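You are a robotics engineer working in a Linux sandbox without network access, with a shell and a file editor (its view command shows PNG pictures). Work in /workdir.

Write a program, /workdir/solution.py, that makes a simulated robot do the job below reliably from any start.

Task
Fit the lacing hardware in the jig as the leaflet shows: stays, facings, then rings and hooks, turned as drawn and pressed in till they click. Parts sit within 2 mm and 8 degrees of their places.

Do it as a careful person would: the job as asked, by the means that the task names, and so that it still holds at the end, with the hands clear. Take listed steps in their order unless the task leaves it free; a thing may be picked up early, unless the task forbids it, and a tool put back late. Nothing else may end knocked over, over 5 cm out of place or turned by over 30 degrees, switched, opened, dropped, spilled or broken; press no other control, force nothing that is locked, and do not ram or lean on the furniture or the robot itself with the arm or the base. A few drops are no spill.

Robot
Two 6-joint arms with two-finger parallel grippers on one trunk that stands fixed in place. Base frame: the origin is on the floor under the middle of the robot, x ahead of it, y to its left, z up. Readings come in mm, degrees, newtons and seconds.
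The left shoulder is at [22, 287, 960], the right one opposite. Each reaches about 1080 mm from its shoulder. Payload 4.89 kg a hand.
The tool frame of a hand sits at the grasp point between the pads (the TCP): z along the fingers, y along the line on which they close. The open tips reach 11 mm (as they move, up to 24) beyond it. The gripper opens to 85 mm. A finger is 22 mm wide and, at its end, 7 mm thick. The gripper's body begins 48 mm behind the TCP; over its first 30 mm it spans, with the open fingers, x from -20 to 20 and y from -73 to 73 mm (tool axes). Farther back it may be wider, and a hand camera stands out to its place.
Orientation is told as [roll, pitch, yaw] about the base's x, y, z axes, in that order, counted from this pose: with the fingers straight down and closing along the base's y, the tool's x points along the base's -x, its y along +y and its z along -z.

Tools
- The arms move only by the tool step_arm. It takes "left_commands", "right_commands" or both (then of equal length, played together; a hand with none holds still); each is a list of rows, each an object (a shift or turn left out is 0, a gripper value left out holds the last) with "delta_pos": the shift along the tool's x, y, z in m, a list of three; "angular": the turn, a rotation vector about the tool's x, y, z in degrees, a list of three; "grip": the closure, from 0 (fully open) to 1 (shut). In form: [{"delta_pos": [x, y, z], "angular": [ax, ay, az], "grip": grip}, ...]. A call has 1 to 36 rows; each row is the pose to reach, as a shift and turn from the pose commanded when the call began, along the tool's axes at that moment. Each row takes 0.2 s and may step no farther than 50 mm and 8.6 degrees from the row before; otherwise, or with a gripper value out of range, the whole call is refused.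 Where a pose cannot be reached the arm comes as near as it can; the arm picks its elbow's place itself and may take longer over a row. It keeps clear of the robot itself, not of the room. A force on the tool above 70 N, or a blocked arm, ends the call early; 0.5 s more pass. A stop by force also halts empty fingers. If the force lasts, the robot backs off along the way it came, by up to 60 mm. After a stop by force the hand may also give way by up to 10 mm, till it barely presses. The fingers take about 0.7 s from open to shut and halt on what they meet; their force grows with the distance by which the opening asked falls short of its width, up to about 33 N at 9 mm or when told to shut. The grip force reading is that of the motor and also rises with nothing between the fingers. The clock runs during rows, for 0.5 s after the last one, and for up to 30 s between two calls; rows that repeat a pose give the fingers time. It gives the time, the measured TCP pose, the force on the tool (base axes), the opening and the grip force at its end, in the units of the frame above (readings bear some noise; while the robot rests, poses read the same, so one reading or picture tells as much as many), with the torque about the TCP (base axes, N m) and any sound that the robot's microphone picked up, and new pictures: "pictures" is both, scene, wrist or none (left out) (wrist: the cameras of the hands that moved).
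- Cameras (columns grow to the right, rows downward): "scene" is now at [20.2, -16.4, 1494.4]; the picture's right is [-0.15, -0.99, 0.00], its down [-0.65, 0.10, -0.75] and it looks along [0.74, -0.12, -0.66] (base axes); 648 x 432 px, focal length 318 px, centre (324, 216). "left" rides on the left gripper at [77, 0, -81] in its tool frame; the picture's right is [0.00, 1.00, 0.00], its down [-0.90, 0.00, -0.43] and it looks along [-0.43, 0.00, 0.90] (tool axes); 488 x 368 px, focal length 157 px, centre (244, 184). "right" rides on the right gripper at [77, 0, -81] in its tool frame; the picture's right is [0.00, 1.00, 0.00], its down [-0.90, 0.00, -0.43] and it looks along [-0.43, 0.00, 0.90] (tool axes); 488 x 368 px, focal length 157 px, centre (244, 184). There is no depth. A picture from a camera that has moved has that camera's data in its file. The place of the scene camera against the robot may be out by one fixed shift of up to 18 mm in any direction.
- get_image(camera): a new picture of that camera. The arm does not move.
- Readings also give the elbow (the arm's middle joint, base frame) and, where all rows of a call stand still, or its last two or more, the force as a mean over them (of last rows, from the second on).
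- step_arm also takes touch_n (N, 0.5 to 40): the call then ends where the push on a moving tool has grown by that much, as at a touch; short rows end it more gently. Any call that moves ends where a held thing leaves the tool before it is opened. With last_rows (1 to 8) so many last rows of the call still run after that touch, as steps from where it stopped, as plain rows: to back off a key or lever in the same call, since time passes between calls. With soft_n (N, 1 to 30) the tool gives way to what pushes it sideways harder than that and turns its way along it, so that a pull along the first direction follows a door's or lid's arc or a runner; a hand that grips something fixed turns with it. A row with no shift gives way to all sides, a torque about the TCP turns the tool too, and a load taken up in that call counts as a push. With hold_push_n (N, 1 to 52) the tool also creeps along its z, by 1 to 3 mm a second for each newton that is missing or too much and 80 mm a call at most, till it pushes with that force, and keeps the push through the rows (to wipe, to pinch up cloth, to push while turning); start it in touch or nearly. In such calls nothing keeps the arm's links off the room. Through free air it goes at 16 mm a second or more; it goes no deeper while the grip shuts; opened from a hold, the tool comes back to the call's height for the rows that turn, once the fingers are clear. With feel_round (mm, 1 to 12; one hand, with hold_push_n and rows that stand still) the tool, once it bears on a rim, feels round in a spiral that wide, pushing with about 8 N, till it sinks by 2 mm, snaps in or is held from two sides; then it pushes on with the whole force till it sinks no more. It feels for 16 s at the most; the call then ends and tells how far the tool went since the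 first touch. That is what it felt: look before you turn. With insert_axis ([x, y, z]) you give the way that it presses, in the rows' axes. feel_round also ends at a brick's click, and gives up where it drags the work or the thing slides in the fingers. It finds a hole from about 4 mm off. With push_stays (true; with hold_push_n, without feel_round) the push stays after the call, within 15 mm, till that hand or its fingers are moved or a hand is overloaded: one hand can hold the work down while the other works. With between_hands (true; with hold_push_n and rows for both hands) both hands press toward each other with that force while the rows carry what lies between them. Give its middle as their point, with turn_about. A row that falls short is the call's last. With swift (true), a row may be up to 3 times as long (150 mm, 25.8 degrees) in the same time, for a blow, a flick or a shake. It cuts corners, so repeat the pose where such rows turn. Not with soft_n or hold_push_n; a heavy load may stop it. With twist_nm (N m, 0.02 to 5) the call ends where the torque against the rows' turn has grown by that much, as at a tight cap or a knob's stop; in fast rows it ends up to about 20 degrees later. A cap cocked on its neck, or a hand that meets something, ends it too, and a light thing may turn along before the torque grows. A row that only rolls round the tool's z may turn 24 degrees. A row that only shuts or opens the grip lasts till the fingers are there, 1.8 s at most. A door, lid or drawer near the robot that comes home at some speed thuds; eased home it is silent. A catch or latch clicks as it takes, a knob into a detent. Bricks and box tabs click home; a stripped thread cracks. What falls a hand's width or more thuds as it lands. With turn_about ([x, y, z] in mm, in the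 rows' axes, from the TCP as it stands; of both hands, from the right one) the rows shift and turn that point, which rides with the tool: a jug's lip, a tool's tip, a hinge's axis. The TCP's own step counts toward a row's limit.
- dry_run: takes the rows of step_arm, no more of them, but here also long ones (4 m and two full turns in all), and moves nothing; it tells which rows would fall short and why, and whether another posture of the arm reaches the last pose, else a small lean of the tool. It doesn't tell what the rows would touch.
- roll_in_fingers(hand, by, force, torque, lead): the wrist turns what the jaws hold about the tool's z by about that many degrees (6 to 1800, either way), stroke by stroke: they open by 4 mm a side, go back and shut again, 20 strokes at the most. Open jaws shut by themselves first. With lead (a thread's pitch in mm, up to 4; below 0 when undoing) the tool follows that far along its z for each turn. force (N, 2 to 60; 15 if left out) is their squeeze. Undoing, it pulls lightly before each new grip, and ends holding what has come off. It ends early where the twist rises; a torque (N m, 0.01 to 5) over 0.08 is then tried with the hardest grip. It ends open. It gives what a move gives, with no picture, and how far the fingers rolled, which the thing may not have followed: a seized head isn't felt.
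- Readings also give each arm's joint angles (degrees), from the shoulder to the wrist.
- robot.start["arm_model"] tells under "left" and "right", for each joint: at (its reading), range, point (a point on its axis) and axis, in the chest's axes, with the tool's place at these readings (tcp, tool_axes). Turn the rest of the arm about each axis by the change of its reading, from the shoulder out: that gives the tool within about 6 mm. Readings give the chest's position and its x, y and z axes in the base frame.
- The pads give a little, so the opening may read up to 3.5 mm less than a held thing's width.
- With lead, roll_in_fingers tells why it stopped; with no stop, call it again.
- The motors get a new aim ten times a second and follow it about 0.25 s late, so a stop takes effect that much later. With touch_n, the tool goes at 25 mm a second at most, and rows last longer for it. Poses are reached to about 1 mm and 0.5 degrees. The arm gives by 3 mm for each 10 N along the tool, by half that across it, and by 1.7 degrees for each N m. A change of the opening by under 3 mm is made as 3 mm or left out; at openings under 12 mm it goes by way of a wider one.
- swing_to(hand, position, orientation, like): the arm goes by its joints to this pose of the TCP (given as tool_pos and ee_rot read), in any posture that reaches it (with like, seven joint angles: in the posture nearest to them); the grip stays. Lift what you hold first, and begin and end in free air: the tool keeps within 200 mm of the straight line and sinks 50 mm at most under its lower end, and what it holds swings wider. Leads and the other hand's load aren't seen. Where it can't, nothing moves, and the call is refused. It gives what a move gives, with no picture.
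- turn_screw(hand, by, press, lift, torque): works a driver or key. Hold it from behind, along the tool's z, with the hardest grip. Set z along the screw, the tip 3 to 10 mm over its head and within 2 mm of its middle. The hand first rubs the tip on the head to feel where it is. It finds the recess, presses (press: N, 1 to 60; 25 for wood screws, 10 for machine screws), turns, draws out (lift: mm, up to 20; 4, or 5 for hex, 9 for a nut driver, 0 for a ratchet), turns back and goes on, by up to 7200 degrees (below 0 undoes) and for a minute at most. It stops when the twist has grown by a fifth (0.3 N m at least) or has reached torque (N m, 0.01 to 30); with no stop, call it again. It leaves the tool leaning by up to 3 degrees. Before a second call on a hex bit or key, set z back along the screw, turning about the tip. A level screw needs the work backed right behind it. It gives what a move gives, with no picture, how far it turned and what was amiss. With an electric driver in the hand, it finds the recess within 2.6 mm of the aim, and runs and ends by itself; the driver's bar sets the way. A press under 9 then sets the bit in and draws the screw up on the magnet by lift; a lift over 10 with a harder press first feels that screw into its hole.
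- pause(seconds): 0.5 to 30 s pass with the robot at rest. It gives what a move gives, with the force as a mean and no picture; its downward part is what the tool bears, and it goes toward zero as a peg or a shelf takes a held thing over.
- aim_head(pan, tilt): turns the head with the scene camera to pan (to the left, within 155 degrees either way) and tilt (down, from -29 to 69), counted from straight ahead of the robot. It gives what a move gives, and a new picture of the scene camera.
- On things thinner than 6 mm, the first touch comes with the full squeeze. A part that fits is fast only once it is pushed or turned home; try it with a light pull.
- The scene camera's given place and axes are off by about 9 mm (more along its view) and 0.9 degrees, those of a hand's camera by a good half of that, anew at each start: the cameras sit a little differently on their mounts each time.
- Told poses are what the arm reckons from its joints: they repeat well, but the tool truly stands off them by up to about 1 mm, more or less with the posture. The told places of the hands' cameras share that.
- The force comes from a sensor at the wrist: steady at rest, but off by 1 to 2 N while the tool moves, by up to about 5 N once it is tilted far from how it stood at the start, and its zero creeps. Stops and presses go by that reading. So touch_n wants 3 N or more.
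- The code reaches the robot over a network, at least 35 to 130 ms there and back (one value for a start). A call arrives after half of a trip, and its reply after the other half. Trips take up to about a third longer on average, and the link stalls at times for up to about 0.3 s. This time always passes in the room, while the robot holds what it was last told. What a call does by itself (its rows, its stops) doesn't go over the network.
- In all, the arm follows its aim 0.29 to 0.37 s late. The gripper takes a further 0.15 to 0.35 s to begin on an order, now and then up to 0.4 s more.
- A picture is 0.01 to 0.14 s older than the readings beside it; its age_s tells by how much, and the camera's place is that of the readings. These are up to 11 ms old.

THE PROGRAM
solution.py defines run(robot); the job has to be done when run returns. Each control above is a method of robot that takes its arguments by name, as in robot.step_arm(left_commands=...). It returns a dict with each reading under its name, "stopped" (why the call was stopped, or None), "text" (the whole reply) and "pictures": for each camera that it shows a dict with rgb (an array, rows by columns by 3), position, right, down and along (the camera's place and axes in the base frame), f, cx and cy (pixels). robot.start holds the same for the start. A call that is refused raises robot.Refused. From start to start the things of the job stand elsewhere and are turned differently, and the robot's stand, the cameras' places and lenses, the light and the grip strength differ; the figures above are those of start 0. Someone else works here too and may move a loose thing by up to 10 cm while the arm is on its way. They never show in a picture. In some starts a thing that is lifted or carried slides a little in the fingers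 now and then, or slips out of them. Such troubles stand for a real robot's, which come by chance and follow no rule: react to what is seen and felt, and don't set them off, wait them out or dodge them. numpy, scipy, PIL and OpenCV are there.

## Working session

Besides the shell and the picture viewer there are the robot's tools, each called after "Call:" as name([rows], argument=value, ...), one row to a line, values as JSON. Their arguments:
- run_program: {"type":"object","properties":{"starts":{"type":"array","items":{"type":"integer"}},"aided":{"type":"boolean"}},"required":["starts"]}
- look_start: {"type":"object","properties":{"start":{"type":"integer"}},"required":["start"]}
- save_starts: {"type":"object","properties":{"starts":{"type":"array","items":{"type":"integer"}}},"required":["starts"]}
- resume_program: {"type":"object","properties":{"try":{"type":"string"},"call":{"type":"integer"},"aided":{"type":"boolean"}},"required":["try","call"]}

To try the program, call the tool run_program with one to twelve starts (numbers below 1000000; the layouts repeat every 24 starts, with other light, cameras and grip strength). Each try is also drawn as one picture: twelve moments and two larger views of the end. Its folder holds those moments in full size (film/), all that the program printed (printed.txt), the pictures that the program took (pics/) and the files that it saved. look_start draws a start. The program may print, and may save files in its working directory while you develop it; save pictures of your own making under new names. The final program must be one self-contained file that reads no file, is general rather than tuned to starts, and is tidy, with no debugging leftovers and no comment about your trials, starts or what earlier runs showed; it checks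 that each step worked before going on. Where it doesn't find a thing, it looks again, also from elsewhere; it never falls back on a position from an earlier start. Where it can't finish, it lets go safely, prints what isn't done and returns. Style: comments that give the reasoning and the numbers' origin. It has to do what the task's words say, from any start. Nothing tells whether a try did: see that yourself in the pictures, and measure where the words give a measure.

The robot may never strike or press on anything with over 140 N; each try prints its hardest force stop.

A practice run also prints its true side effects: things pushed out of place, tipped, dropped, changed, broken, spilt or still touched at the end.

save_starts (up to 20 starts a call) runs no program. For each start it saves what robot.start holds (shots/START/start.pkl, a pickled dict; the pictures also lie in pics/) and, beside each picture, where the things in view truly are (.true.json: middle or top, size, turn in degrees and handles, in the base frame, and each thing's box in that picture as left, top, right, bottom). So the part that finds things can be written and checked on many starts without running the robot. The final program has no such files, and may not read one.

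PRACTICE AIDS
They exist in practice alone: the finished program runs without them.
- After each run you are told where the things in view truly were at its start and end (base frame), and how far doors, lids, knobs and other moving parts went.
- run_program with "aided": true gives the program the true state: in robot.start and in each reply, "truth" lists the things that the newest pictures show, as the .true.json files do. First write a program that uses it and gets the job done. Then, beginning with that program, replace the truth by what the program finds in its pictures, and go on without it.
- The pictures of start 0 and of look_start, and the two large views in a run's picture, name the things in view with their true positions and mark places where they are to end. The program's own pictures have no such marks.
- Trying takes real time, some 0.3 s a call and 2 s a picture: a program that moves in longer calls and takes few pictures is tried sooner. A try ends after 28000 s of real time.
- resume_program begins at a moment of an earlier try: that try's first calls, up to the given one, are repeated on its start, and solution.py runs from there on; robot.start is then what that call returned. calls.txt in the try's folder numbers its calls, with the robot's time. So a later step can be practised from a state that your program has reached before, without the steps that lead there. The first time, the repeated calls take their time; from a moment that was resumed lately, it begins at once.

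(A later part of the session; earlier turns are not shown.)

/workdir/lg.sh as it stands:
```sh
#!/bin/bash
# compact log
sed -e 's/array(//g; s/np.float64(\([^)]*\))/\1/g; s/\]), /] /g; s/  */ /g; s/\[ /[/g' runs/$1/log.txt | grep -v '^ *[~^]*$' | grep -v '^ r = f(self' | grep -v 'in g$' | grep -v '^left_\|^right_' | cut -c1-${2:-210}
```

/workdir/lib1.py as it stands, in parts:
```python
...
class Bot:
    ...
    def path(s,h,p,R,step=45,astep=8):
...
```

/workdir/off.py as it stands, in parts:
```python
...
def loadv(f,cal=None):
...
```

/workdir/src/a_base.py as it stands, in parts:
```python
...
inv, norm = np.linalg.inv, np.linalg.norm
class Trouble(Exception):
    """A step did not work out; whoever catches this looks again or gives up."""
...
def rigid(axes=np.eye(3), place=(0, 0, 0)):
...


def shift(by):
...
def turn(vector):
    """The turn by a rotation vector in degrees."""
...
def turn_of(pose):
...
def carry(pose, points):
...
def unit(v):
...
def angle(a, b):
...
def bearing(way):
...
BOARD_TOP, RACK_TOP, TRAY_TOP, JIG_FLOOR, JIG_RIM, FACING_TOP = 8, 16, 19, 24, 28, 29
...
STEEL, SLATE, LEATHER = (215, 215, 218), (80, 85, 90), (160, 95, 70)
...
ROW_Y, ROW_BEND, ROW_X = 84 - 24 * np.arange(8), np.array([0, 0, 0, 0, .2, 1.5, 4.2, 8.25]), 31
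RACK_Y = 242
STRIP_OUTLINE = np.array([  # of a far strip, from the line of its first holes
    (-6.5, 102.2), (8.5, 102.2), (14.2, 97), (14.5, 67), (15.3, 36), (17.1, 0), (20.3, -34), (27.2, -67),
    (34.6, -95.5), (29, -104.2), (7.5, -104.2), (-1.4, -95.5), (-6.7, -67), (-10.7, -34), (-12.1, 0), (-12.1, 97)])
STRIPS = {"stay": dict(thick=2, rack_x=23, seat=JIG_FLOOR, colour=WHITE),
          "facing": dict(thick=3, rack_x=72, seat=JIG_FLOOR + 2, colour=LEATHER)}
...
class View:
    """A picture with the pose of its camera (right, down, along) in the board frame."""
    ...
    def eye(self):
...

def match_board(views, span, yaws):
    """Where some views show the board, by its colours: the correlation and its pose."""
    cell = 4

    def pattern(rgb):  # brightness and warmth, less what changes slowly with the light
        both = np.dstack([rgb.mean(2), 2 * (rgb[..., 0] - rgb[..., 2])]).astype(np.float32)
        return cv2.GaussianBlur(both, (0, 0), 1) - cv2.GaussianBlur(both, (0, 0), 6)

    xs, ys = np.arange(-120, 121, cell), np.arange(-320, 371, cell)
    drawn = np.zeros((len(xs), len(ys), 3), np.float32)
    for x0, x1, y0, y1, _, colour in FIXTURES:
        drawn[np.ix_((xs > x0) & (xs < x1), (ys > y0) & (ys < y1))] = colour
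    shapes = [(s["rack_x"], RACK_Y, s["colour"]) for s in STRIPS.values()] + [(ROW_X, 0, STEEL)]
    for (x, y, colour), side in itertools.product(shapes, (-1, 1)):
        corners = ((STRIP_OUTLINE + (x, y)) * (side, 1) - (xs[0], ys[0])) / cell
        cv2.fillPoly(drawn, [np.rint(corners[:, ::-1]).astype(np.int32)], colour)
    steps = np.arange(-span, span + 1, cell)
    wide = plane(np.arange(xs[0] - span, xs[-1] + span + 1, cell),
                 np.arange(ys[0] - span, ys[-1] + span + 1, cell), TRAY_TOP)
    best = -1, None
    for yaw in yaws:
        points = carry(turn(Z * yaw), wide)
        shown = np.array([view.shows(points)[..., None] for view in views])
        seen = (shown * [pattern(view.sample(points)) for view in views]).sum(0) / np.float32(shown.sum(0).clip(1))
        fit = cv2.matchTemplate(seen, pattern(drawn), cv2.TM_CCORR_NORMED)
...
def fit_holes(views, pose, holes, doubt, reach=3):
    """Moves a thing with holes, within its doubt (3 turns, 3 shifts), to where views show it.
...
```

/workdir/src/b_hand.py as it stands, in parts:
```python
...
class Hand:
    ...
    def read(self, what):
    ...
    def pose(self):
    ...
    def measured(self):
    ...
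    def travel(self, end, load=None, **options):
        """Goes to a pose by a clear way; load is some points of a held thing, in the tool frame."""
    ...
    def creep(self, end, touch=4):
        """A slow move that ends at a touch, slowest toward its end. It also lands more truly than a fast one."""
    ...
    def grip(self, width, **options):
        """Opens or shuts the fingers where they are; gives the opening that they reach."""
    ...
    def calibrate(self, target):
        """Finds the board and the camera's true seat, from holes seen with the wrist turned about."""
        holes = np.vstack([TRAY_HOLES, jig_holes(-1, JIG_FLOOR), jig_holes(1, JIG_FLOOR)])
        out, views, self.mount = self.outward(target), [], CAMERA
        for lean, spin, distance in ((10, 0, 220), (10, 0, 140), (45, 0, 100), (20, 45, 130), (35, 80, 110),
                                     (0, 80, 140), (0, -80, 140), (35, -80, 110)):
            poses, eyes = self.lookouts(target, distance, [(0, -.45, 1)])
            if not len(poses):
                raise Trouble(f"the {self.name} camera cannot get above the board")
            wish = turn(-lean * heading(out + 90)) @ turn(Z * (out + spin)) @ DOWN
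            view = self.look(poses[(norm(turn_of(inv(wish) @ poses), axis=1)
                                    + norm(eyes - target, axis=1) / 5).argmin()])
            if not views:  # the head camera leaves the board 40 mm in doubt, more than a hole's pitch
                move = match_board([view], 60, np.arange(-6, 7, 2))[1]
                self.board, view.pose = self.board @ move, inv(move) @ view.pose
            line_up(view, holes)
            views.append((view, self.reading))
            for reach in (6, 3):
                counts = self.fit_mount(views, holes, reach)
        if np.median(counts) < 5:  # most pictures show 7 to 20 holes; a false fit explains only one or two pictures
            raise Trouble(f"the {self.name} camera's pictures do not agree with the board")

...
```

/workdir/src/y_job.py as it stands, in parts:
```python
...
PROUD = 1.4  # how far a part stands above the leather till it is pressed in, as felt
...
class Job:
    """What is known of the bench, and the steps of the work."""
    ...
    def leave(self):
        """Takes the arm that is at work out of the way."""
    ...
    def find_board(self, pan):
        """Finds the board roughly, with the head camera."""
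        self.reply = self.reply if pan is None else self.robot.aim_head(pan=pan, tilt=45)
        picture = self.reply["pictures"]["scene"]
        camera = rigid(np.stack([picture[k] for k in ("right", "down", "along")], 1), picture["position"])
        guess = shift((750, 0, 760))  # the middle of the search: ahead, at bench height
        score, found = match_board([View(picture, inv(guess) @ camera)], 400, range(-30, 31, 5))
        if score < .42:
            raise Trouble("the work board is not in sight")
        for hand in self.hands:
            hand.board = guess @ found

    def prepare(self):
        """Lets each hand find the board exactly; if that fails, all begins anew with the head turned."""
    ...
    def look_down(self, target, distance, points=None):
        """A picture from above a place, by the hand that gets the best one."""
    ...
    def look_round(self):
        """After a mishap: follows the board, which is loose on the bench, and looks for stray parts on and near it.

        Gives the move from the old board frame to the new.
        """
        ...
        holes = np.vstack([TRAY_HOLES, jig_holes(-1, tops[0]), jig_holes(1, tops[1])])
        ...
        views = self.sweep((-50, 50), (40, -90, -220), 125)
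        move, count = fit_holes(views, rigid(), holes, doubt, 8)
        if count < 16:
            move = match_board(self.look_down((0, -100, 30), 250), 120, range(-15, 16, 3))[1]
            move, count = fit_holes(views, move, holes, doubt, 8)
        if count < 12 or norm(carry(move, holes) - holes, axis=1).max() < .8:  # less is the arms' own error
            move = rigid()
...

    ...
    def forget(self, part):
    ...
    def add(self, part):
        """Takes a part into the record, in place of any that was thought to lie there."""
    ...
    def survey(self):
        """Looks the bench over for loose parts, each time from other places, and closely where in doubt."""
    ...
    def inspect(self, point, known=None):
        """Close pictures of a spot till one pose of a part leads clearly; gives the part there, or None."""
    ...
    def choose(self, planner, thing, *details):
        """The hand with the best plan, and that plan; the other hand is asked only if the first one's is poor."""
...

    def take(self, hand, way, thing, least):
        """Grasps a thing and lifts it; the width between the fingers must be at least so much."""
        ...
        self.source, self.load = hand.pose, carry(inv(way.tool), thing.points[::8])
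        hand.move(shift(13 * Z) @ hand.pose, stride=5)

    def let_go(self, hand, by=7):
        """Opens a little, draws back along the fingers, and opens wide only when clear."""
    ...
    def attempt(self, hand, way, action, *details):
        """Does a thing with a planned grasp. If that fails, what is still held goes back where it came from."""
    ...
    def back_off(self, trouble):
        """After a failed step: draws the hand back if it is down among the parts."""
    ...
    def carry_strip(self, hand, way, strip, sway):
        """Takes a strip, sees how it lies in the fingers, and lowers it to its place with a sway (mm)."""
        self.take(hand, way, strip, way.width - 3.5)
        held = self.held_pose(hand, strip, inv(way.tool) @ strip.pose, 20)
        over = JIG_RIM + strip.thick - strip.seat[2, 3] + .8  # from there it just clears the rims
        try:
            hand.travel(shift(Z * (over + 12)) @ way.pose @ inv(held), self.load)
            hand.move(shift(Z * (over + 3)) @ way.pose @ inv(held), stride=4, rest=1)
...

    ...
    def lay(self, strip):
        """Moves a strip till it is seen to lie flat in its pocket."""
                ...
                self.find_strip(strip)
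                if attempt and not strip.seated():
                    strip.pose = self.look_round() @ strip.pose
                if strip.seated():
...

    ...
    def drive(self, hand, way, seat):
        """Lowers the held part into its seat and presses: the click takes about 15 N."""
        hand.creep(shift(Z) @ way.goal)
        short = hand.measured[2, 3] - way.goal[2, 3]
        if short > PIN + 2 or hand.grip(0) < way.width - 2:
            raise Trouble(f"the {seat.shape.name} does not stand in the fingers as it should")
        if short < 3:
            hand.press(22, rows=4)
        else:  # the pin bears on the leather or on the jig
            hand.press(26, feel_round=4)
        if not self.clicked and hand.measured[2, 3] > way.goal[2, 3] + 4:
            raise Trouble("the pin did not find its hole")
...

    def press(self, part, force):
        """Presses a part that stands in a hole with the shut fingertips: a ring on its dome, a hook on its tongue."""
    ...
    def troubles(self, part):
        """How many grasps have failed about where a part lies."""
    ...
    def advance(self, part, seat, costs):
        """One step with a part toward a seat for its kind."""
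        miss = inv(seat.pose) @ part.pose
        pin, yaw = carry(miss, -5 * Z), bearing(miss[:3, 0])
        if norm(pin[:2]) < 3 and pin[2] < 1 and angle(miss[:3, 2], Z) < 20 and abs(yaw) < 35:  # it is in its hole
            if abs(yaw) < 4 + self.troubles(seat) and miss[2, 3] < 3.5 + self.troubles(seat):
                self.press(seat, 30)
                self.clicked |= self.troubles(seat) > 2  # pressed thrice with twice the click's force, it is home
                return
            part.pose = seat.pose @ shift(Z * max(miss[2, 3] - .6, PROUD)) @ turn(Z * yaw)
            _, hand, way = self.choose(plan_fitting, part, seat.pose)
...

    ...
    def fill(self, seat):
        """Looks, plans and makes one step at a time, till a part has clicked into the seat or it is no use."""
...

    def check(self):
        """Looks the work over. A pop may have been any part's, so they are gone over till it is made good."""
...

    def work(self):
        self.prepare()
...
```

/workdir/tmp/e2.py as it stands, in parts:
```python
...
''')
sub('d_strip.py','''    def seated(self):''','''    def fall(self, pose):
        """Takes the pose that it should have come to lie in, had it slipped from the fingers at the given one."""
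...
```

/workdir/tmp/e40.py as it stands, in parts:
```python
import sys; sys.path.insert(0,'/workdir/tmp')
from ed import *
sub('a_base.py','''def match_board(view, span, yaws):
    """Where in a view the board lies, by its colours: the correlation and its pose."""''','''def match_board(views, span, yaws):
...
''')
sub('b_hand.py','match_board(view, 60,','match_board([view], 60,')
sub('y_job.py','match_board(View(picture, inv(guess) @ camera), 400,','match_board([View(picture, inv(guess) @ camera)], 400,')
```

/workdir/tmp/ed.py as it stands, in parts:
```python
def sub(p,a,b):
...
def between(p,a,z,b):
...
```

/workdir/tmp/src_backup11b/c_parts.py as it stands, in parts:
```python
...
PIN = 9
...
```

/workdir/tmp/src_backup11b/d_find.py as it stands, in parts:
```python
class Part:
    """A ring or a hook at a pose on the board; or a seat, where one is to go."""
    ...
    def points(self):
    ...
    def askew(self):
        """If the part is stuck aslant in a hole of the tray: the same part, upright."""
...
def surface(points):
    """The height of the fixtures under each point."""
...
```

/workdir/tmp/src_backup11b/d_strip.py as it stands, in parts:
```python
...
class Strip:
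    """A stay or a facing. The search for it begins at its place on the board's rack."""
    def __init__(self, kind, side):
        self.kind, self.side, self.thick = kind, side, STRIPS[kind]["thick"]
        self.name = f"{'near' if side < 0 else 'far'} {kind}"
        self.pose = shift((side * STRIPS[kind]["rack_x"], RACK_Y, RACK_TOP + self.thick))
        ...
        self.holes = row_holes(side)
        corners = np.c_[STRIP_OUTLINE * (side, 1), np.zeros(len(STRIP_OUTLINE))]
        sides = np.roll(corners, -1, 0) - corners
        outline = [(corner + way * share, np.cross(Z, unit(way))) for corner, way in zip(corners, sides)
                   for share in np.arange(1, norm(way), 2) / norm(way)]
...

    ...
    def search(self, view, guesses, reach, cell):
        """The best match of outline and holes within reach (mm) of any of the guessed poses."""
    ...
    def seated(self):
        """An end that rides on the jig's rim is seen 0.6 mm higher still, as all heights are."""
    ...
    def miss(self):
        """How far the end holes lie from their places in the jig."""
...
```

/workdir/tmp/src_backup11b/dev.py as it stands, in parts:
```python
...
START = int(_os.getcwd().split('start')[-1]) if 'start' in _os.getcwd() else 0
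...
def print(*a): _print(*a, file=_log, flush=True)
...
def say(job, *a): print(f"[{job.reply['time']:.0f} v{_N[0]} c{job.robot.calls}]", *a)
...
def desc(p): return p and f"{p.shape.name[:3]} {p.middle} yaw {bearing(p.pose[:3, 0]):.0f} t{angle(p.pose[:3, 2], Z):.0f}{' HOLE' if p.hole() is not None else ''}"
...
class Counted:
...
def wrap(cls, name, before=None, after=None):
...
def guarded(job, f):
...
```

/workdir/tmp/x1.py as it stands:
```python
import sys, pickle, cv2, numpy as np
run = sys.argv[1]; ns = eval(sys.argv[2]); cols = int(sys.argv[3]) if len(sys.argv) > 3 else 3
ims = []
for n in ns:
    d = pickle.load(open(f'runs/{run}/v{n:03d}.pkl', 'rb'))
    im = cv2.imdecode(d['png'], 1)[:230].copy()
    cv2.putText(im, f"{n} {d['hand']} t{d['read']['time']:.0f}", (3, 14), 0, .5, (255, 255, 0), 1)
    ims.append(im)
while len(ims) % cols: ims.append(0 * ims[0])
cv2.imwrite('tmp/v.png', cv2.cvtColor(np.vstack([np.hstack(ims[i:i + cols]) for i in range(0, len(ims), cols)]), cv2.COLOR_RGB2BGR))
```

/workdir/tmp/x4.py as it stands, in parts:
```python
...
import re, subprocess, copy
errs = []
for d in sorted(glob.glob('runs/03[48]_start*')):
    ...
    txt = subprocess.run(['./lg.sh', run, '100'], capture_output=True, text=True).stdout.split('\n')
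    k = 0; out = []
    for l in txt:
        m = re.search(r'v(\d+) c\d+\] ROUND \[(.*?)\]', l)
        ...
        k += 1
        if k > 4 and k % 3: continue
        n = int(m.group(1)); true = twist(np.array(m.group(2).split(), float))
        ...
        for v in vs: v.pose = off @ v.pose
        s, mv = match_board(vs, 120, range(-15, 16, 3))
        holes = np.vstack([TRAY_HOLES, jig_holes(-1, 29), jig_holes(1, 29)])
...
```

```bash
cd /workdir && sed -i 's/^errs = \[\]/errs = []; t = 0/' tmp/x4.py && PYTHONPATH=$PYTHONPATH:. python3 tmp/x4.py
```

```text
034_start48 1798189553.7
034_start55 1798189553.7
034_start73 0.33/5 0.5
034_start74 0.34/8 0.4
034_start75 0.54/5 0.28/0 0.29/9 0.35/4 0.42/4 0.31/4 0.5
034_start77 0.63/11 0.32/4 0.36/5 0.34/4 0.34/4 0.5
034_start78 0.41/6 0.38/4 0.42/5 0.29/0 0.5
034_start80 0.33/4 0.38/4 0.37/3 0.38/4 0.4
034_start81 0.37/6 0.33/4 0.33/5 0.5
034_start82 0.5
038_start20 0.50/5 0.30/0 0.35/7 0.40/4 0.32/0 0.33/4 0.5
038_start36 0.55/3 0.32/0 0.41/6 0.40/4 0.4
038_start37 0.39/4 0.34/40 0.43/5 0.31/0 0.28/0 0.42/4 0.43/4 0.35/2 0.35/0 0.5
038_start39 0.37/9 0.37/4 0.28/9 0.29/0 0.30/0 0.4
038_start41 0.27/2 0.4
038_start42 0.38/5 0.5
038_start44 0.48/6 0.32/0 0.38/3 0.32/0 0.5
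038_start45 0.35/6 0.34/0 0.40/10 0.34/0 0.5
038_start62 0.27/5 0.40/4 0.29/6 0.41/4 0.29/0 0.5
038_start64 0.30/3 0.31/0 0.40/6 0.29/4 0.5
67 [ 4.    7.13 20.63 39.52]
```

```bash
cd /workdir && cat > tmp/e41.py <<'E'
import sys; sys.path.insert(0,'/workdir/tmp')
from ed import *
sub('a_base.py','''def match_board(views, span, yaws):
    """Where some views show the board, by its colours: the correlation and its pose."""''','''def match_board(views, strips, span, yaws):
    """Where some views show the board with its strips, by their colours: the correlation and the board's pose."""''')
sub('a_base.py','''    shapes = [(s["rack_x"], RACK_Y, s["colour"]) for s in STRIPS.values()] + [(ROW_X, 0, STEEL)]
    for (x, y, colour), side in itertools.product(shapes, (-1, 1)):
        corners = ((STRIP_OUTLINE + (x, y)) * (side, 1) - (xs[0], ys[0])) / cell
        cv2.fillPoly(drawn, [np.rint(corners[:, ::-1]).astype(np.int32)], colour)
''','''    pockets = [(carry(strip.seat, strip.corners), STEEL) for strip in strips]
    for corners, colour in pockets + [(carry(strip.pose, strip.corners), strip.colour) for strip in strips]:
        cv2.fillPoly(drawn, [np.rint((corners[:, 1::-1] - (ys[0], xs[0])) / cell).astype(np.int32)], colour)
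''')
sub('b_hand.py','match_board([view], 60,','match_board([view], self.job.strips, 60,')
sub('y_job.py','''        score, found = match_board([View(picture, inv(guess) @ camera)], 400, range(-30, 31, 5))''','''        score, found = match_board([View(picture, inv(guess) @ camera)], self.strips, 400, range(-30, 31, 5))''')
sub('d_strip.py','''        self.kind, self.side, self.thick = kind, side, STRIPS[kind]["thick"]
''','''        self.kind, self.side, self.thick, self.colour = kind, side, STRIPS[kind]["thick"], STRIPS[kind]["colour"]
''')
sub('d_strip.py','''        corners = np.c_[STRIP_OUTLINE * (side, 1), np.zeros(len(STRIP_OUTLINE))]
        sides = np.roll(corners, -1, 0) - corners
        outline = [(corner + way * share, np.cross(Z, unit(way))) for corner, way in zip(corners, sides)''','''        self.corners = np.c_[STRIP_OUTLINE * (side, 1), np.zeros(len(STRIP_OUTLINE))]
        sides = np.roll(self.corners, -1, 0) - self.corners
        outline = [(corner + way * share, np.cross(Z, unit(way))) for corner, way in zip(self.corners, sides)''')
E
python3 tmp/e41.py && python3 - <<'E'
s=open('/workdir/tmp/x4.py').read()
s=s.replace("    k = 0; out = []\n","    k = 0; out = []; strips = [Strip(kind, side) for kind in STRIPS for side in (-1, 1)]\n")
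s=s.replace("        m = re.search(r'v(\\d+) c","""        m = re.search(r'strip (near|far) (stay|facing) \\[.*?\\] \\[(.*?)\\]', l)
        if m and abs(float(m.group(3).split()[1])) < 100:
            st = [x for x in strips if x.name == m.group(1) + ' ' + m.group(2)][0]; st.pose = st.seat
        m = re.search(r'v(\\d+) c""")
s=s.replace("match_board(vs, 120","match_board(vs, strips, 120").replace("if k > 4 and k % 3: continue","pass")
open('/workdir/tmp/x4.py','w').write(s)
E
PYTHONPATH=$PYTHONPATH:. python3 tmp/x4.py
```

```text
034_start48 1798189615.3
034_start55 1798189615.4
034_start73 0.61/4 0.5
034_start74 0.63/4 0.5
034_start75 0.60/7 0.67/4 0.67/4 0.64/4 0.61/4 0.70/4 0.63/5 0.64/4 0.65/4 0.4
034_start77 0.64/10 0.64/1 0.66/2 0.69/4 0.70/8 0.69/1 0.4
034_start78 0.71/6 0.69/4 0.72/3 0.64/0 0.4
034_start80 0.69/3 0.70/4 0.68/8 0.70/4 0.4
034_start81 0.58/3 0.69/4 0.65/4 0.5
034_start82 0.6
038_start20 0.57/10 0.65/0 0.64/8 0.72/0 0.66/2 0.69/0 0.71/4 0.69/0 0.68/6 0.68/0 0.69/7 0.3
038_start36 0.54/8 0.69/0 0.72/3 0.71/4 0.4
038_start37 0.55/3 0.55/40 0.65/7 0.55/0 0.59/7 0.49/15 0.48/2 0.53/6 0.54/7 0.49/0 0.48/6 0.53/0 0.46/5 0.47/1 0.51/5 0.56/5 0.48/3 0.49/0 0.5
038_start39 0.58/6 0.69/4 0.63/5 0.67/0 0.66/8 0.67/0 0.62/3 0.4
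038_start41 0.64/3 0.5
038_start42 0.60/2 0.5
038_start44 0.51/2 0.66/0 0.63/5 0.66/0 0.5
038_start45 0.69/7 0.69/0 0.70/10 0.68/0 0.5
038_start62 0.64/6 0.71/4 0.66/8 0.71/4 0.71/3 0.67/0 0.69/9 0.66/0 0.5
038_start64 0.67/2 0.67/0 0.68/2 0.59/4 0.58/4 0.5
91 [ 4.    8.04 17.26 39.52]
```

```bash
cd /workdir && cat > tmp/x5.py <<'E'
from off import *
strips = [Strip(kind, side) for kind in STRIPS for side in (-1, 1)]
for s in strips: s.pose = s.seat
for ns in (range(95, 101), range(96, 102), [101]):
    vs = [loadv(f'runs/038_start37/v{i:03d}.pkl') for i in ns]
    print([v.eye.round() for v in vs])
    s, mv = match_board(vs, strips, 120, range(-15, 16, 3)); print(s, mv[:3, 3], turn_of(mv))
E
PYTHONPATH=$PYTHONPATH:. python3 tmp/x5.py
```

```text
[array([ 53.,  38., 180.]), array([-48.,  38., 155.]), array([-47., -90., 155.]), array([ 53., -92., 180.]), array([  52., -222.,  155.]), array([ -48., -222.,  155.])]
0.6435904 [  0. -36.   0.] [0. 0. 0.]
[array([-48.,  38., 155.]), array([-47., -90., 155.]), array([ 53., -92., 180.]), array([  52., -222.,  155.]), array([ -48., -222.,  155.]), array([   5., -102.,  280.])]
0.6348681 [  0. -36.   0.] [0. 0. 0.]
[array([   5., -102.,  280.])]
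0.5984179 [  0. -36.   0.] [0. 0. 0.]
```

```bash
cd /workdir && cat > tmp/x5.py <<'E'
from off import *
strips = [Strip(kind, side) for kind in STRIPS for side in (-1, 1)]
for s in strips: s.pose = s.seat
for ns in (range(55, 61), [63, 64], [65, 66], [67], [68], [69, 70], range(71, 77), [79, 80]):
    vs = [loadv(f'runs/038_start37/v{i:03d}.pkl') for i in ns]
    s, mv = match_board(vs, strips, 120, range(-15, 16, 3)); print(ns, s, mv[:3, 3], turn_of(mv))
E
PYTHONPATH=$PYTHONPATH:. python3 tmp/x5.py; python3 tmp/x1.py 038_start37 "[64,65,66,67,68,69,70,71,72]"
```

```text
range(55, 61) 0.5039976 [0. 0. 0.] [0. 0. 0.]
[63, 64] 0.41975763 [0. 0. 0.] [0. 0. 0.]
[65, 66] 0.31301504 [ 0. -8.  0.] [0. 0. 0.]
[67] 0.15082282 [-4.22 72.32  0.  ] [ 0.  0. -3.]
[68] 0.36605343 [ 0. 20.  0.] [0. 0. 0.]
[69, 70] 0.43763718 [  0. -32.   0.] [0. 0. 0.]
range(71, 77) 0.5546814 [  2.11 -36.16   0.  ] [ 0.  0. -3.]
[79, 80] 0.4603375 [  0. -32.   0.] [0. 0. 0.]
```

View /workdir/tmp/v.png

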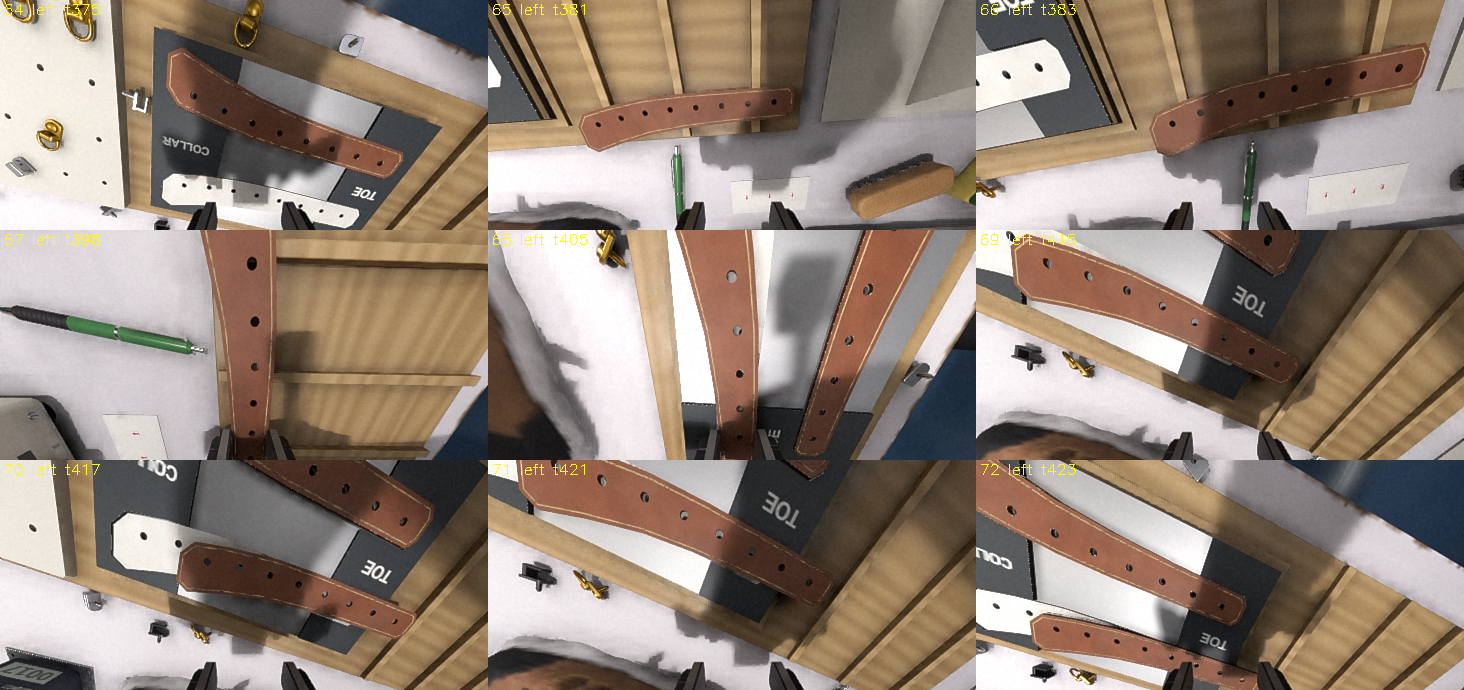

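```bash
cd /workdir && cat > tmp/e42.py <<'E'
import sys; sys.path.insert(0,'/workdir/tmp')
from ed import *
sub('y_job.py','''        move, count = fit_holes(views, rigid(), holes, doubt, 8)
        if count < 16:
            move = match_board(self.look_down((0, -100, 30), 250), 120, range(-15, 16, 3))[1]
            move, count = fit_holes(views, move, holes, doubt, 8)
''','''        # The holes repeat every 24 to 45 mm, so the colours have the first word. They are good to about 10 mm.
        rough = match_board(views, self.strips, 120, np.arange(-15, 15.1, 1.5))[1]
        guesses = [rigid()] * int(norm(carry(rough, holes) - holes, axis=1).mean() < 15) + [rough]
        move, count = max((fit_holes(views, guess, holes, doubt, 8) for guess in guesses), key=lambda fit: fit[1])
''')
sub('y_job.py','''    def take(self, hand, way, thing, least):''','''    def take(self, hand, way, thing, least, lift=13):''')
sub('y_job.py','''        hand.move(shift(13 * Z) @ hand.pose, stride=5)

    def let_go''','''        hand.move(shift(lift * Z) @ hand.pose, stride=5)

    def let_go''')
sub('y_job.py','''        self.take(hand, way, strip, way.width - 3.5)
''','''        # It travels 18 mm above the rims: should it sag by 6 degrees, its free end still won't shove the board.
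        self.take(hand, way, strip, way.width - 3.5, max(JIG_RIM + 18 + strip.thick - strip.pose[2, 3], 13))
''')
sub('y_job.py','''hand.travel(shift(Z * (over + 12)) @ way.pose''','''hand.travel(shift(Z * (over + 17)) @ way.pose''')
sub('y_job.py','''                if attempt and not strip.seated():
''','''                if attempt:  # the pocket is only where we think if the board has not slid
''')
sub('y_job.py','''        hand.creep(shift(Z) @ way.goal)
        short = hand.measured[2, 3] - way.goal[2, 3]
        if short > PIN + 2 or hand.grip(0) < way.width - 2:
            raise Trouble(f"the {seat.shape.name} does not stand in the fingers as it should")
        if short < 3:
            hand.press(22, rows=4)
        else:  # the pin bears on the leather or on the jig
            hand.press(26, feel_round=4)
''','''        hand.creep(shift(Z) @ way.goal)
        short, wider = hand.measured[2, 3] - way.goal[2, 3], hand.grip(0) - way.width
        if short > PIN + 2 or wider < -2:
            raise Trouble(f"the {seat.shape.name} does not stand in the fingers as it should")
        if short > 3:  # the pin bears on the leather or on the jig
            hand.press(26, feel_round=4)
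        elif wider < .7:  # the reading is good to 0.5 mm; beyond that the part is askew, and needs a look first
            hand.press(22, rows=4)
''')
sub('y_job.py','''        miss = inv(seat.pose) @ part.pose
        pin, yaw = carry(miss, -5 * Z), bearing(miss[:3, 0])
        if norm(pin[:2]) < 3 and pin[2] < 1 and angle(miss[:3, 2], Z) < 20 and abs(yaw) < 35:  # it is in its hole
            if abs(yaw) < 4 + self.troubles(seat) and miss[2, 3] < 3.5 + self.troubles(seat):
''','''        if part.stands_in(seat):
            yaw, high = part.miss(seat)
            if abs(yaw) < 4 + self.troubles(seat) and high < 3.5 + self.troubles(seat):
''')
sub('y_job.py','''seat.pose @ shift(Z * max(miss[2, 3] - .6, PROUD))''','''seat.pose @ shift(Z * max(high - .6, PROUD))''')
between('y_job.py','''    def check(self):''','''    def work(self):''','''    def mend(self, seat):
        """Turns a part true if a close look shows that it has latched askew."""
        self.fitted.remove(seat)
        try:
            for _ in range(3):
                part = self.inspect(seat.middle)
                if part is None or not part.stands_in(seat) or abs(part.miss(seat)[0]) < 5:
                    break
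                part.pose = seat.pose @ turn(Z * part.miss(seat)[0])
                _, hand, way = self.choose(plan_fitting, part, seat.pose)
                if way is not None:
                    self.attempt(hand, way, self.square, part, seat)
        except Trouble as trouble:
            self.back_off(trouble)
        self.forget(seat)
        self.fitted.append(seat)

    def check(self):
        """Looks the work over. A pop may have been any part's, so they are gone over till it is made good."""
        faults = self.faults()
        if faults or self.latched < len(self.fitted):
            for seat in faults:
                self.mend(seat)
            for seat in sorted(self.fitted, key=lambda seat: seat not in faults):
                if self.latched < len(self.fitted):
                    self.fitted.remove(seat)
                    self.add(Part(seat.shape, seat.pose))
                    self.fill(seat)
            faults = self.faults()
        for seat in faults:
            print(f"In doubt: the {seat.shape.name} at {seat.pose[:2, 3].round()} clicked, but does not look right.")

''')
E
python3 tmp/e42.py; cat src/d_find.py; cat tmp/ed.py
```

```text
class Part:
    """A ring or a hook at a pose on the board; or a seat, where one is to go."""

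    def __init__(self, shape, pose):
        self.shape, self.pose = shape, pose

    @property
    def middle(self):
        return carry(self.pose, self.shape.middle)

    @property
    def points(self):
        return carry(self.pose, self.shape.sparse)

    @property
    def box(self):
        return np.array([self.points.min(0), self.points.max(0)])

    def hole(self):
        """The hole of the tray that the part stands in, if any."""
        apart = norm(TRAY_HOLES - self.pose[:3, 3], axis=1)
        return TRAY_HOLES[apart.argmin()] if apart.min() < 2.5 and angle(self.pose[:3, 2], Z) < 12 else None

    def askew(self):
        """If the part is stuck aslant in a hole of the tray: the same part, upright."""
        apart = norm(TRAY_HOLES - carry(self.pose, -4 * Z), axis=1)
        if apart.min() < 3.5 and 10 < angle(self.pose[:3, 2], Z) < 35:
            return Part(self.shape, shift(TRAY_HOLES[apart.argmin()]) @ turn(Z * bearing(self.pose[:3, 0])))
        return None

    def rests(self):
        """A real part lies neither in other work, deep in a fixture nor high in the air. Its pin may be in a hole."""
        if box_gap(self.middle, KEEP_OUT) < 0:
            return False
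        pin = carry(self.pose, -6 * Z)
        in_hole = norm((HOLES - pin)[:, :2], axis=1).min() < 3.5
        return -2.5 < box_gap(self.points[self.shape.sparse[:, 2] > (0 if in_hole else -PIN)], SOLIDS).min() < 8


HOLES = np.vstack([TRAY_HOLES] + [jig_holes(side, JIG_FLOOR) for side in (-1, 1)])


def surface(points):
    """The height of the fixtures under each point."""
    inside = ((points[..., None, :2] > SOLIDS[:, 0, :2]) & (points[..., None, :2] < SOLIDS[:, 1, :2])).all(-1)
    return (inside * SOLIDS[:, 1, 2]).max(-1)


def clarity(view, points, border=6):
    """From 0 to 1, how well a view shows points: from near by, and from above."""
    sight = view.eye - points
    return (view.shows(points, border) * np.clip((58 - angle(sight, Z)) / 25, 0, 1)
            * np.clip((260 - norm(sight, axis=-1)) / 140, 0, 1))


def busy_map(views, holes):
    """Spots over the bench, and how much the views show edges of mixed directions there.

    The fixtures' edges are straight and shadows are soft, so this singles out small parts.
    """
    spots = plane(np.arange(-140, 240, 2.), np.arange(-500, 370, 2.), 0)
    spots[..., 2] = surface(spots) + 6
    total, weight = 0, 1e-3
    for view in views:
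        light = np.log(cv2.GaussianBlur(view.rgb.astype(np.float32), (0, 0), .7) + 12)
        twice = ((cv2.Sobel(light, -1, 1, 0) + 1j * cv2.Sobel(light, -1, 0, 1)) ** 2).mean(2)
        edges = pairs(twice / (abs(twice) + .16))
        for hole in holes[find_holes(view, holes, 2)[0]]:
            rim = view.pixels(hole + HOLE_RIM * heading(np.arange(0, 360, 30)))
            cv2.fillConvexPoly(edges, np.rint(rim).astype(np.int32), 0)
        busy = cv2.GaussianBlur(norm(edges, axis=2), (0, 0), 5) - norm(cv2.GaussianBlur(edges, (0, 0), 5), axis=2)
        clear = clarity(view, spots)
        total, weight = total + clear * view.sample(spots, busy), weight + clear
    return spots, total / weight * (weight > .15)


def best_views(views, point, count):
    """The clearest views of a point, from different sides."""
    worth, chosen = np.array([clarity(view, point, 15) for view in views]), []
    while len(chosen) < count and worth.max() > .05:
        chosen.append(views[worth.argmax()])
        worth *= [min(angle(view.eye - point, chosen[-1].eye - point) / 35, 1) for view in views]
    return chosen


def recognise(views, point, others, reach, count, known=None):
    """The part near a point, if there is one, and its score's lead over other turns of it.

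    In shade a part shows faintly, so for a known part that has stayed in its place 0.7 of the usual score will do.
    """
    neighbours = [other for other in others if norm(other.middle - point) < 50]
    patches = [close_up(view, point, neighbours) for view in views]
    # Brass reads about 0.6 on this scale, wood 0.3 to 0.45, steel and the bench 0.
    brass = np.mean([(yellow(patch.rgb[55:-55, 55:-55]) > .5).mean() for patch in patches]) > .03
    for shapes in [[RING]] * int(brass) + [[SILVER, BLACK]]:
        found = []
        for shape in shapes:
            expected = known is not None and known.shape is shape
            guesses = shape.guesses(patches, point, reach, count) + ([known.pose] if expected else [])
            fits = [shape.settle(patches, pose, [1.5]) for pose in guesses]
            fits = [shape.settle(patches, pose, [1, .5]) for _, pose in sorted(fits, key=first)[count // 2:]]
            fits = [(score, pose) for score, pose in fits if Part(shape, pose).rests()]
            if fits:
                score, pose = max(fits, key=first)
                rivals = [rival for rival, other in fits if norm(turn_of(inv(pose) @ other)) > 30]
                tint, shine = shape.colour(pose, patches)
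                stayed = expected and norm(carry(pose, shape.middle) - known.middle) < 4
                if score > shape.sure * (.7 if stayed else 1) and (tint > .35 if shape is RING else tint < .18):
                    # The black hook is the larger, with more edges to score with. It must win by the
                    # more, the brighter the thing is: black shines about 0.2, silver about 0.6.
                    handicap = .8 + shine if shape is BLACK else 1
                    found.append((score / handicap, score / max(rivals + [shape.sure]), Part(shape, pose)))
        if found:
            _, lead, part = max(found, key=first)
            hole = part.hole()
            if hole is not None:  # the hole leaves nothing open but the part's turn and a little play
                upright = shift(hole) @ turn(Z * bearing(part.pose[:3, 0]))
                part.pose = part.shape.settle(patches, upright, [1, .5], (0, 0, 2, .2, .2, 0))[1]
            return part, lead
    return None, 0
def sub(p,a,b):
    p='/workdir/src/'+p; s=open(p).read(); assert s.count(a)==1,(p,s.count(a),a); open(p,'w').write(s.replace(a,b))
def between(p,a,z,b):
    p='/workdir/src/'+p; s=open(p).read(); assert s.count(a)==1,(p,s.count(a),a); i=s.index(a); j=s.index(z,i+1) if z else len(s); open(p,'w').write(s[:i]+b+s[j:])
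```

```bash
cd /workdir && cat > tmp/e43.py <<'E'
import sys; sys.path.insert(0,'/workdir/tmp')
from ed import *
sub('d_find.py','''    def rests(self):''','''    def miss(self, seat):
        """By how much the part is turned from a seat, and how high it stands above it."""
        miss = inv(seat.pose) @ self.pose
        return bearing(miss[:3, 0]), miss[2, 3]

    def stands_in(self, seat):
        """Whether the part has its pin in a seat's hole, and faces about the right way."""
        pin = carry(inv(seat.pose) @ self.pose, -5 * Z)
        return norm(pin[:2]) < 3 and pin[2] < 1 and angle(self.pose[:3, 2], Z) < 20 and abs(self.miss(seat)[0]) < 35

    def rests(self):''')
E
python3 tmp/e43.py
cat > exp5.py <<'E'
wrap(Job, 'mend', before=lambda j, s: say(j, 'MEND', desc(s)))
wrap(Job, 'square', after=lambda j, r, *a: say(j, 'squared', j.latched))
def run(robot):
    job = Job(Counted(robot))
    def work():
        job.prepare()
        job.survey()
        for k, strip in enumerate(job.strips):
            if k == 1 + START % 3:   # pretend that the board has slid by a pitch
                for h in job.hands: h.board = h.board @ shift([(0, 36, 0), (0, -36, 0), (-24, 24, 0)][START % 3])
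                for p in job.loose: p.pose = inv(shift([(0, 36, 0), (0, -36, 0), (-24, 24, 0)][START % 3])) @ p.pose if surface(p.middle) < BOARD_TOP else p.pose
            job.lay(strip)
        job.solids = np.concatenate([job.solids, [(strip.points.min(0) - 5 * Z, strip.points.max(0)) for strip in job.laid]])
        job.seats = [job.seats[k] for k in ((0, 8, 10), (1, 9, 13), (2, 11, 14))[START % 3]]
        true = [s.pose for s in job.seats]
        for s, a in zip(job.seats, (12, -12, 12)):
            s.pose = s.pose @ turn(Z * a)
            job.fill(s)
        for s, p in zip(job.seats, true): s.pose = p
        job.check()
        job.leave()
    guarded(job, work)
E
./mk.sh exp5.py
```

```text
(no output)
```

Call:
run_program(starts=[36,37,41], aided=true)

```text
start 36: the program ran to its end; ended at 992 s after 295 calls; force stops 0; side effects: none; picture: runs/039_start36/film.png
truly, at the start (base frame, mm): white backing stay middle [698.0, 271.0, 777.0], turned -90.0 degrees; leather facing middle [649.0, 271.0, 777.0], turned -90.0 degrees; white backing stay middle [766.0, 271.0, 777.0], turned 90.0 degrees; leather facing middle [815.0, 271.0, 777.0], turned 90.0 degrees; brass lace ring middle [855.0, -131.0, 768.0], turned -10.0 degrees; brass lace ring middle [667.0, -171.0, 778.0], turned -90.0 degrees; brass lace ring middle [618.0, 27.0, 765.0], turned -38.0 degrees; brass lace ring middle [795.0, -178.0, 778.0], turned 180.0 degrees; brass lace ring middle [681.0, -294.0, 765.0], turned -132.0 degrees; brass lace ring middle [712.0, -207.0, 778.0], turned -90.0 degrees; brass lace ring middle [642.0, -209.0, 778.0], turned -78.0 degrees; silver speed hook middle [831.0, 50.0, 774.0], turned -139.0 degrees; silver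 speed hook middle [750.0, -171.0, 779.0], turned -90.0 degrees; silver speed hook middle [843.0, -63.0, 769.0], turned 16.0 degrees; silver speed hook middle [764.0, -286.0, 769.0], turned -66.0 degrees; silver speed hook middle [792.0, -285.0, 766.0], turned 166.0 degrees
truly, at the end (base frame, mm): white backing stay middle [690.0, 29.0, 785.0], turned -90.0 degrees; leather facing middle [690.0, 29.0, 788.0], turned -90.0 degrees; leather facing middle [775.0, 29.0, 788.0], turned 90.0 degrees; brass lace ring middle [667.0, -171.0, 778.0], turned -90.0 degrees; brass lace ring middle [618.0, 27.0, 765.0], turned -38.0 degrees; brass lace ring middle [681.0, -294.0, 765.0], turned -132.0 degrees; brass lace ring middle [757.0, 114.0, 789.0], turned 88.0 degrees; brass lace ring middle [642.0, -209.0, 778.0], turned -78.0 degrees; silver speed hook middle [765.0, -6.0, 790.0], turned 91.0 degrees; silver speed hook middle [609.0, -97.0, 766.0], turned -135.0 degrees; black locking hook middle [764.0, 18.0, 791.0], turned 89.0 degrees; black locking hook middle [627.0, -260.0, 768.0], turned -178.0 degrees; leaflet middle [729.0, 607.0, 893.0], turned -88.0 degrees
truly, parts that move: boot tongue turns from 0 (shut) to 75 (open) degrees: -0 at the start, -0 to -0 on the way, -0 at the end; detector switch slides from 0 (shut) to 16 (open) mm: 0 at the start, 0 to 0 on the way, 0 at the end
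END fitted 3 laid 4 sim 992 real 1425 cpu 172 mem 274

start 37: the program ran to its end; ended at 890 s after 278 calls; force stops 0; side effects: none; picture: runs/039_start37/film.png
truly, at the start (base frame, mm): white backing stay middle [748.0, 321.0, 777.0], turned -90.0 degrees; leather facing middle [699.0, 321.0, 777.0], turned -90.0 degrees; white backing stay middle [816.0, 321.0, 777.0], turned 90.0 degrees; leather facing middle [865.0, 321.0, 777.0], turned 90.0 degrees; brass lace ring middle [717.0, -85.0, 778.0], turned -90.0 degrees; brass lace ring middle [717.0, -121.0, 778.0], turned -90.0 degrees; brass lace ring middle [661.0, -220.0, 769.0], turned -51.0 degrees; brass lace ring middle [841.0, -232.0, 765.0], turned -54.0 degrees; brass lace ring middle [887.0, 24.0, 768.0], turned 121.0 degrees; brass lace ring middle [686.0, 26.0, 768.0], turned -114.0 degrees; brass lace ring middle [903.0, -235.0, 768.0], turned -22.0 degrees; brass lace ring middle [807.0, -123.0, 778.0], turned -110.0 degrees; silver speed hook middle [760.0, -247.0, 766.0], turned -34.0 degrees; silver speed hook middle [758.0, -55.0, 774.0], turned 80.0 degrees; silver speed hook middle [677.0, 101.0, 770.0], turned -176.0 degrees; silver speed hook middle [845.0, -157.0, 779.0], turned -54.0 degrees
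truly, at the end (base frame, mm): white backing stay middle [741.0, 79.0, 785.0], turned -90.0 degrees; leather facing middle [741.0, 79.0, 788.0], turned -90.0 degrees; white backing stay middle [825.0, 79.0, 785.0], turned 90.0 degrees; leather facing middle [826.0, 79.0, 788.0], turned 90.0 degrees; brass lace ring middle [717.0, -85.0, 778.0], turned -90.0 degrees; brass lace ring middle [759.0, 165.0, 789.0], turned -89.0 degrees; brass lace ring middle [887.0, 24.0, 767.0], turned 123.0 degrees; brass lace ring middle [687.0, 20.0, 768.0], turned -86.0 degrees; brass lace ring middle [903.0, -235.0, 768.0], turned -22.0 degrees; brass lace ring middle [807.0, -123.0, 778.0], turned -110.0 degrees; silver speed hook middle [758.0, -55.0, 774.0], turned 80.0 degrees; silver speed hook middle [677.0, 101.0, 770.0], turned -176.0 degrees; silver speed hook middle [893.0, -91.0, 769.0], turned -43.0 degrees; silver speed hook middle [747.0, 20.0, 790.0], turned -91.0 degrees; black locking hook middle [752.0, 68.0, 791.0], turned -91.0 degrees
truly, parts that move: boot tongue turns from 0 (shut) to 75 (open) degrees: -0 at the start, -0 to -0 on the way, -0 at the end; detector switch slides from 0 (shut) to 16 (open) mm: 0 at the start, 0 to 0 on the way, 0 at the end; count key slides from 0 (shut) to 6 (open) mm: -0 at the start, -0 to -0 on the way, -0 at the end; zero key slides from 0 (shut) to 6 (open) mm: -0 at the start, -0 to -0 on the way, -0 at the end
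END fitted 3 laid 4 sim 890 real 1296 cpu 161 mem 274

start 41: the program ran to its end; ended at 932 s after 287 calls; force stops 0; side effects: none; picture: runs/039_start41/film.png
truly, at the start (base frame, mm): white backing stay middle [748.0, 321.0, 777.0], turned -90.0 degrees; leather facing middle [699.0, 321.0, 777.0], turned -90.0 degrees; white backing stay middle [816.0, 321.0, 777.0], turned 90.0 degrees; leather facing middle [865.0, 321.0, 777.0], turned 90.0 degrees; brass lace ring middle [667.0, 124.0, 765.0], turned 62.0 degrees; brass lace ring middle [663.0, 21.0, 768.0], turned 130.0 degrees; brass lace ring middle [666.0, -134.0, 765.0], turned -167.0 degrees; brass lace ring middle [762.0, -85.0, 778.0], turned -90.0 degrees; brass lace ring middle [681.0, -162.0, 769.0], turned -84.0 degrees; brass lace ring middle [653.0, -73.0, 766.0], turned 101.0 degrees; brass lace ring middle [790.0, -250.0, 768.0], turned 173.0 degrees; silver speed hook middle [800.0, -85.0, 779.0], turned -90.0 degrees; silver speed hook middle [658.0, 48.0, 766.0], turned 156.0 degrees; silver speed hook middle [682.0, -241.0, 766.0], turned 95.0 degrees; black locking hook middle [914.0, -152.0, 767.0], turned -56.0 degrees; black locking hook middle [760.0, -232.0, 770.0], turned 8.0 degrees
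truly, at the end (base frame, mm): white backing stay middle [739.0, 79.0, 785.0], turned -90.0 degrees; leather facing middle [739.0, 79.0, 788.0], turned -90.0 degrees; white backing stay middle [825.0, 79.0, 785.0], turned 90.0 degrees; leather facing middle [825.0, 79.0, 788.0], turned 90.0 degrees; brass lace ring middle [667.0, 124.0, 765.0], turned 62.0 degrees; brass lace ring middle [663.0, 21.0, 768.0], turned 130.0 degrees; brass lace ring middle [900.0, -83.0, 765.0], turned -81.0 degrees; brass lace ring middle [807.0, 140.0, 789.0], turned 91.0 degrees; silver speed hook middle [750.0, 44.0, 790.0], turned -92.0 degrees; silver speed hook middle [658.0, 48.0, 766.0], turned 156.0 degrees; silver speed hook middle [821.0, -4.0, 790.0], turned 102.0 degrees; silver speed hook middle [889.0, 145.0, 770.0], turned 43.0 degrees
truly, parts that move: zero key slides from 0 (shut) to 6 (open) mm: -0 at the start, -0 to -0 on the way, -0 at the end; count key slides from 0 (shut) to 6 (open) mm: -0 at the start, -0 to -0 on the way, -0 at the end; boot tongue turns from 0 (shut) to 75 (open) degrees: -0 at the start, -0 to -0 on the way, -0 at the end; boot tongue turns from 0 (shut) to 73 (open) degrees: -0 at the start, -0 to -0 on the way, -0 at the end; detector switch slides from 0 (shut) to 16 (open) mm: 0 at the start, 0 to 0 on the way, 0 at the end; boot tongue turns from 0 (shut) to 75 (open) degrees: -0 at the start, -0 to -0 on the way, -0 at the end
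END fitted 3 laid 4 sim 932 real 1190 cpu 173 mem 283
```

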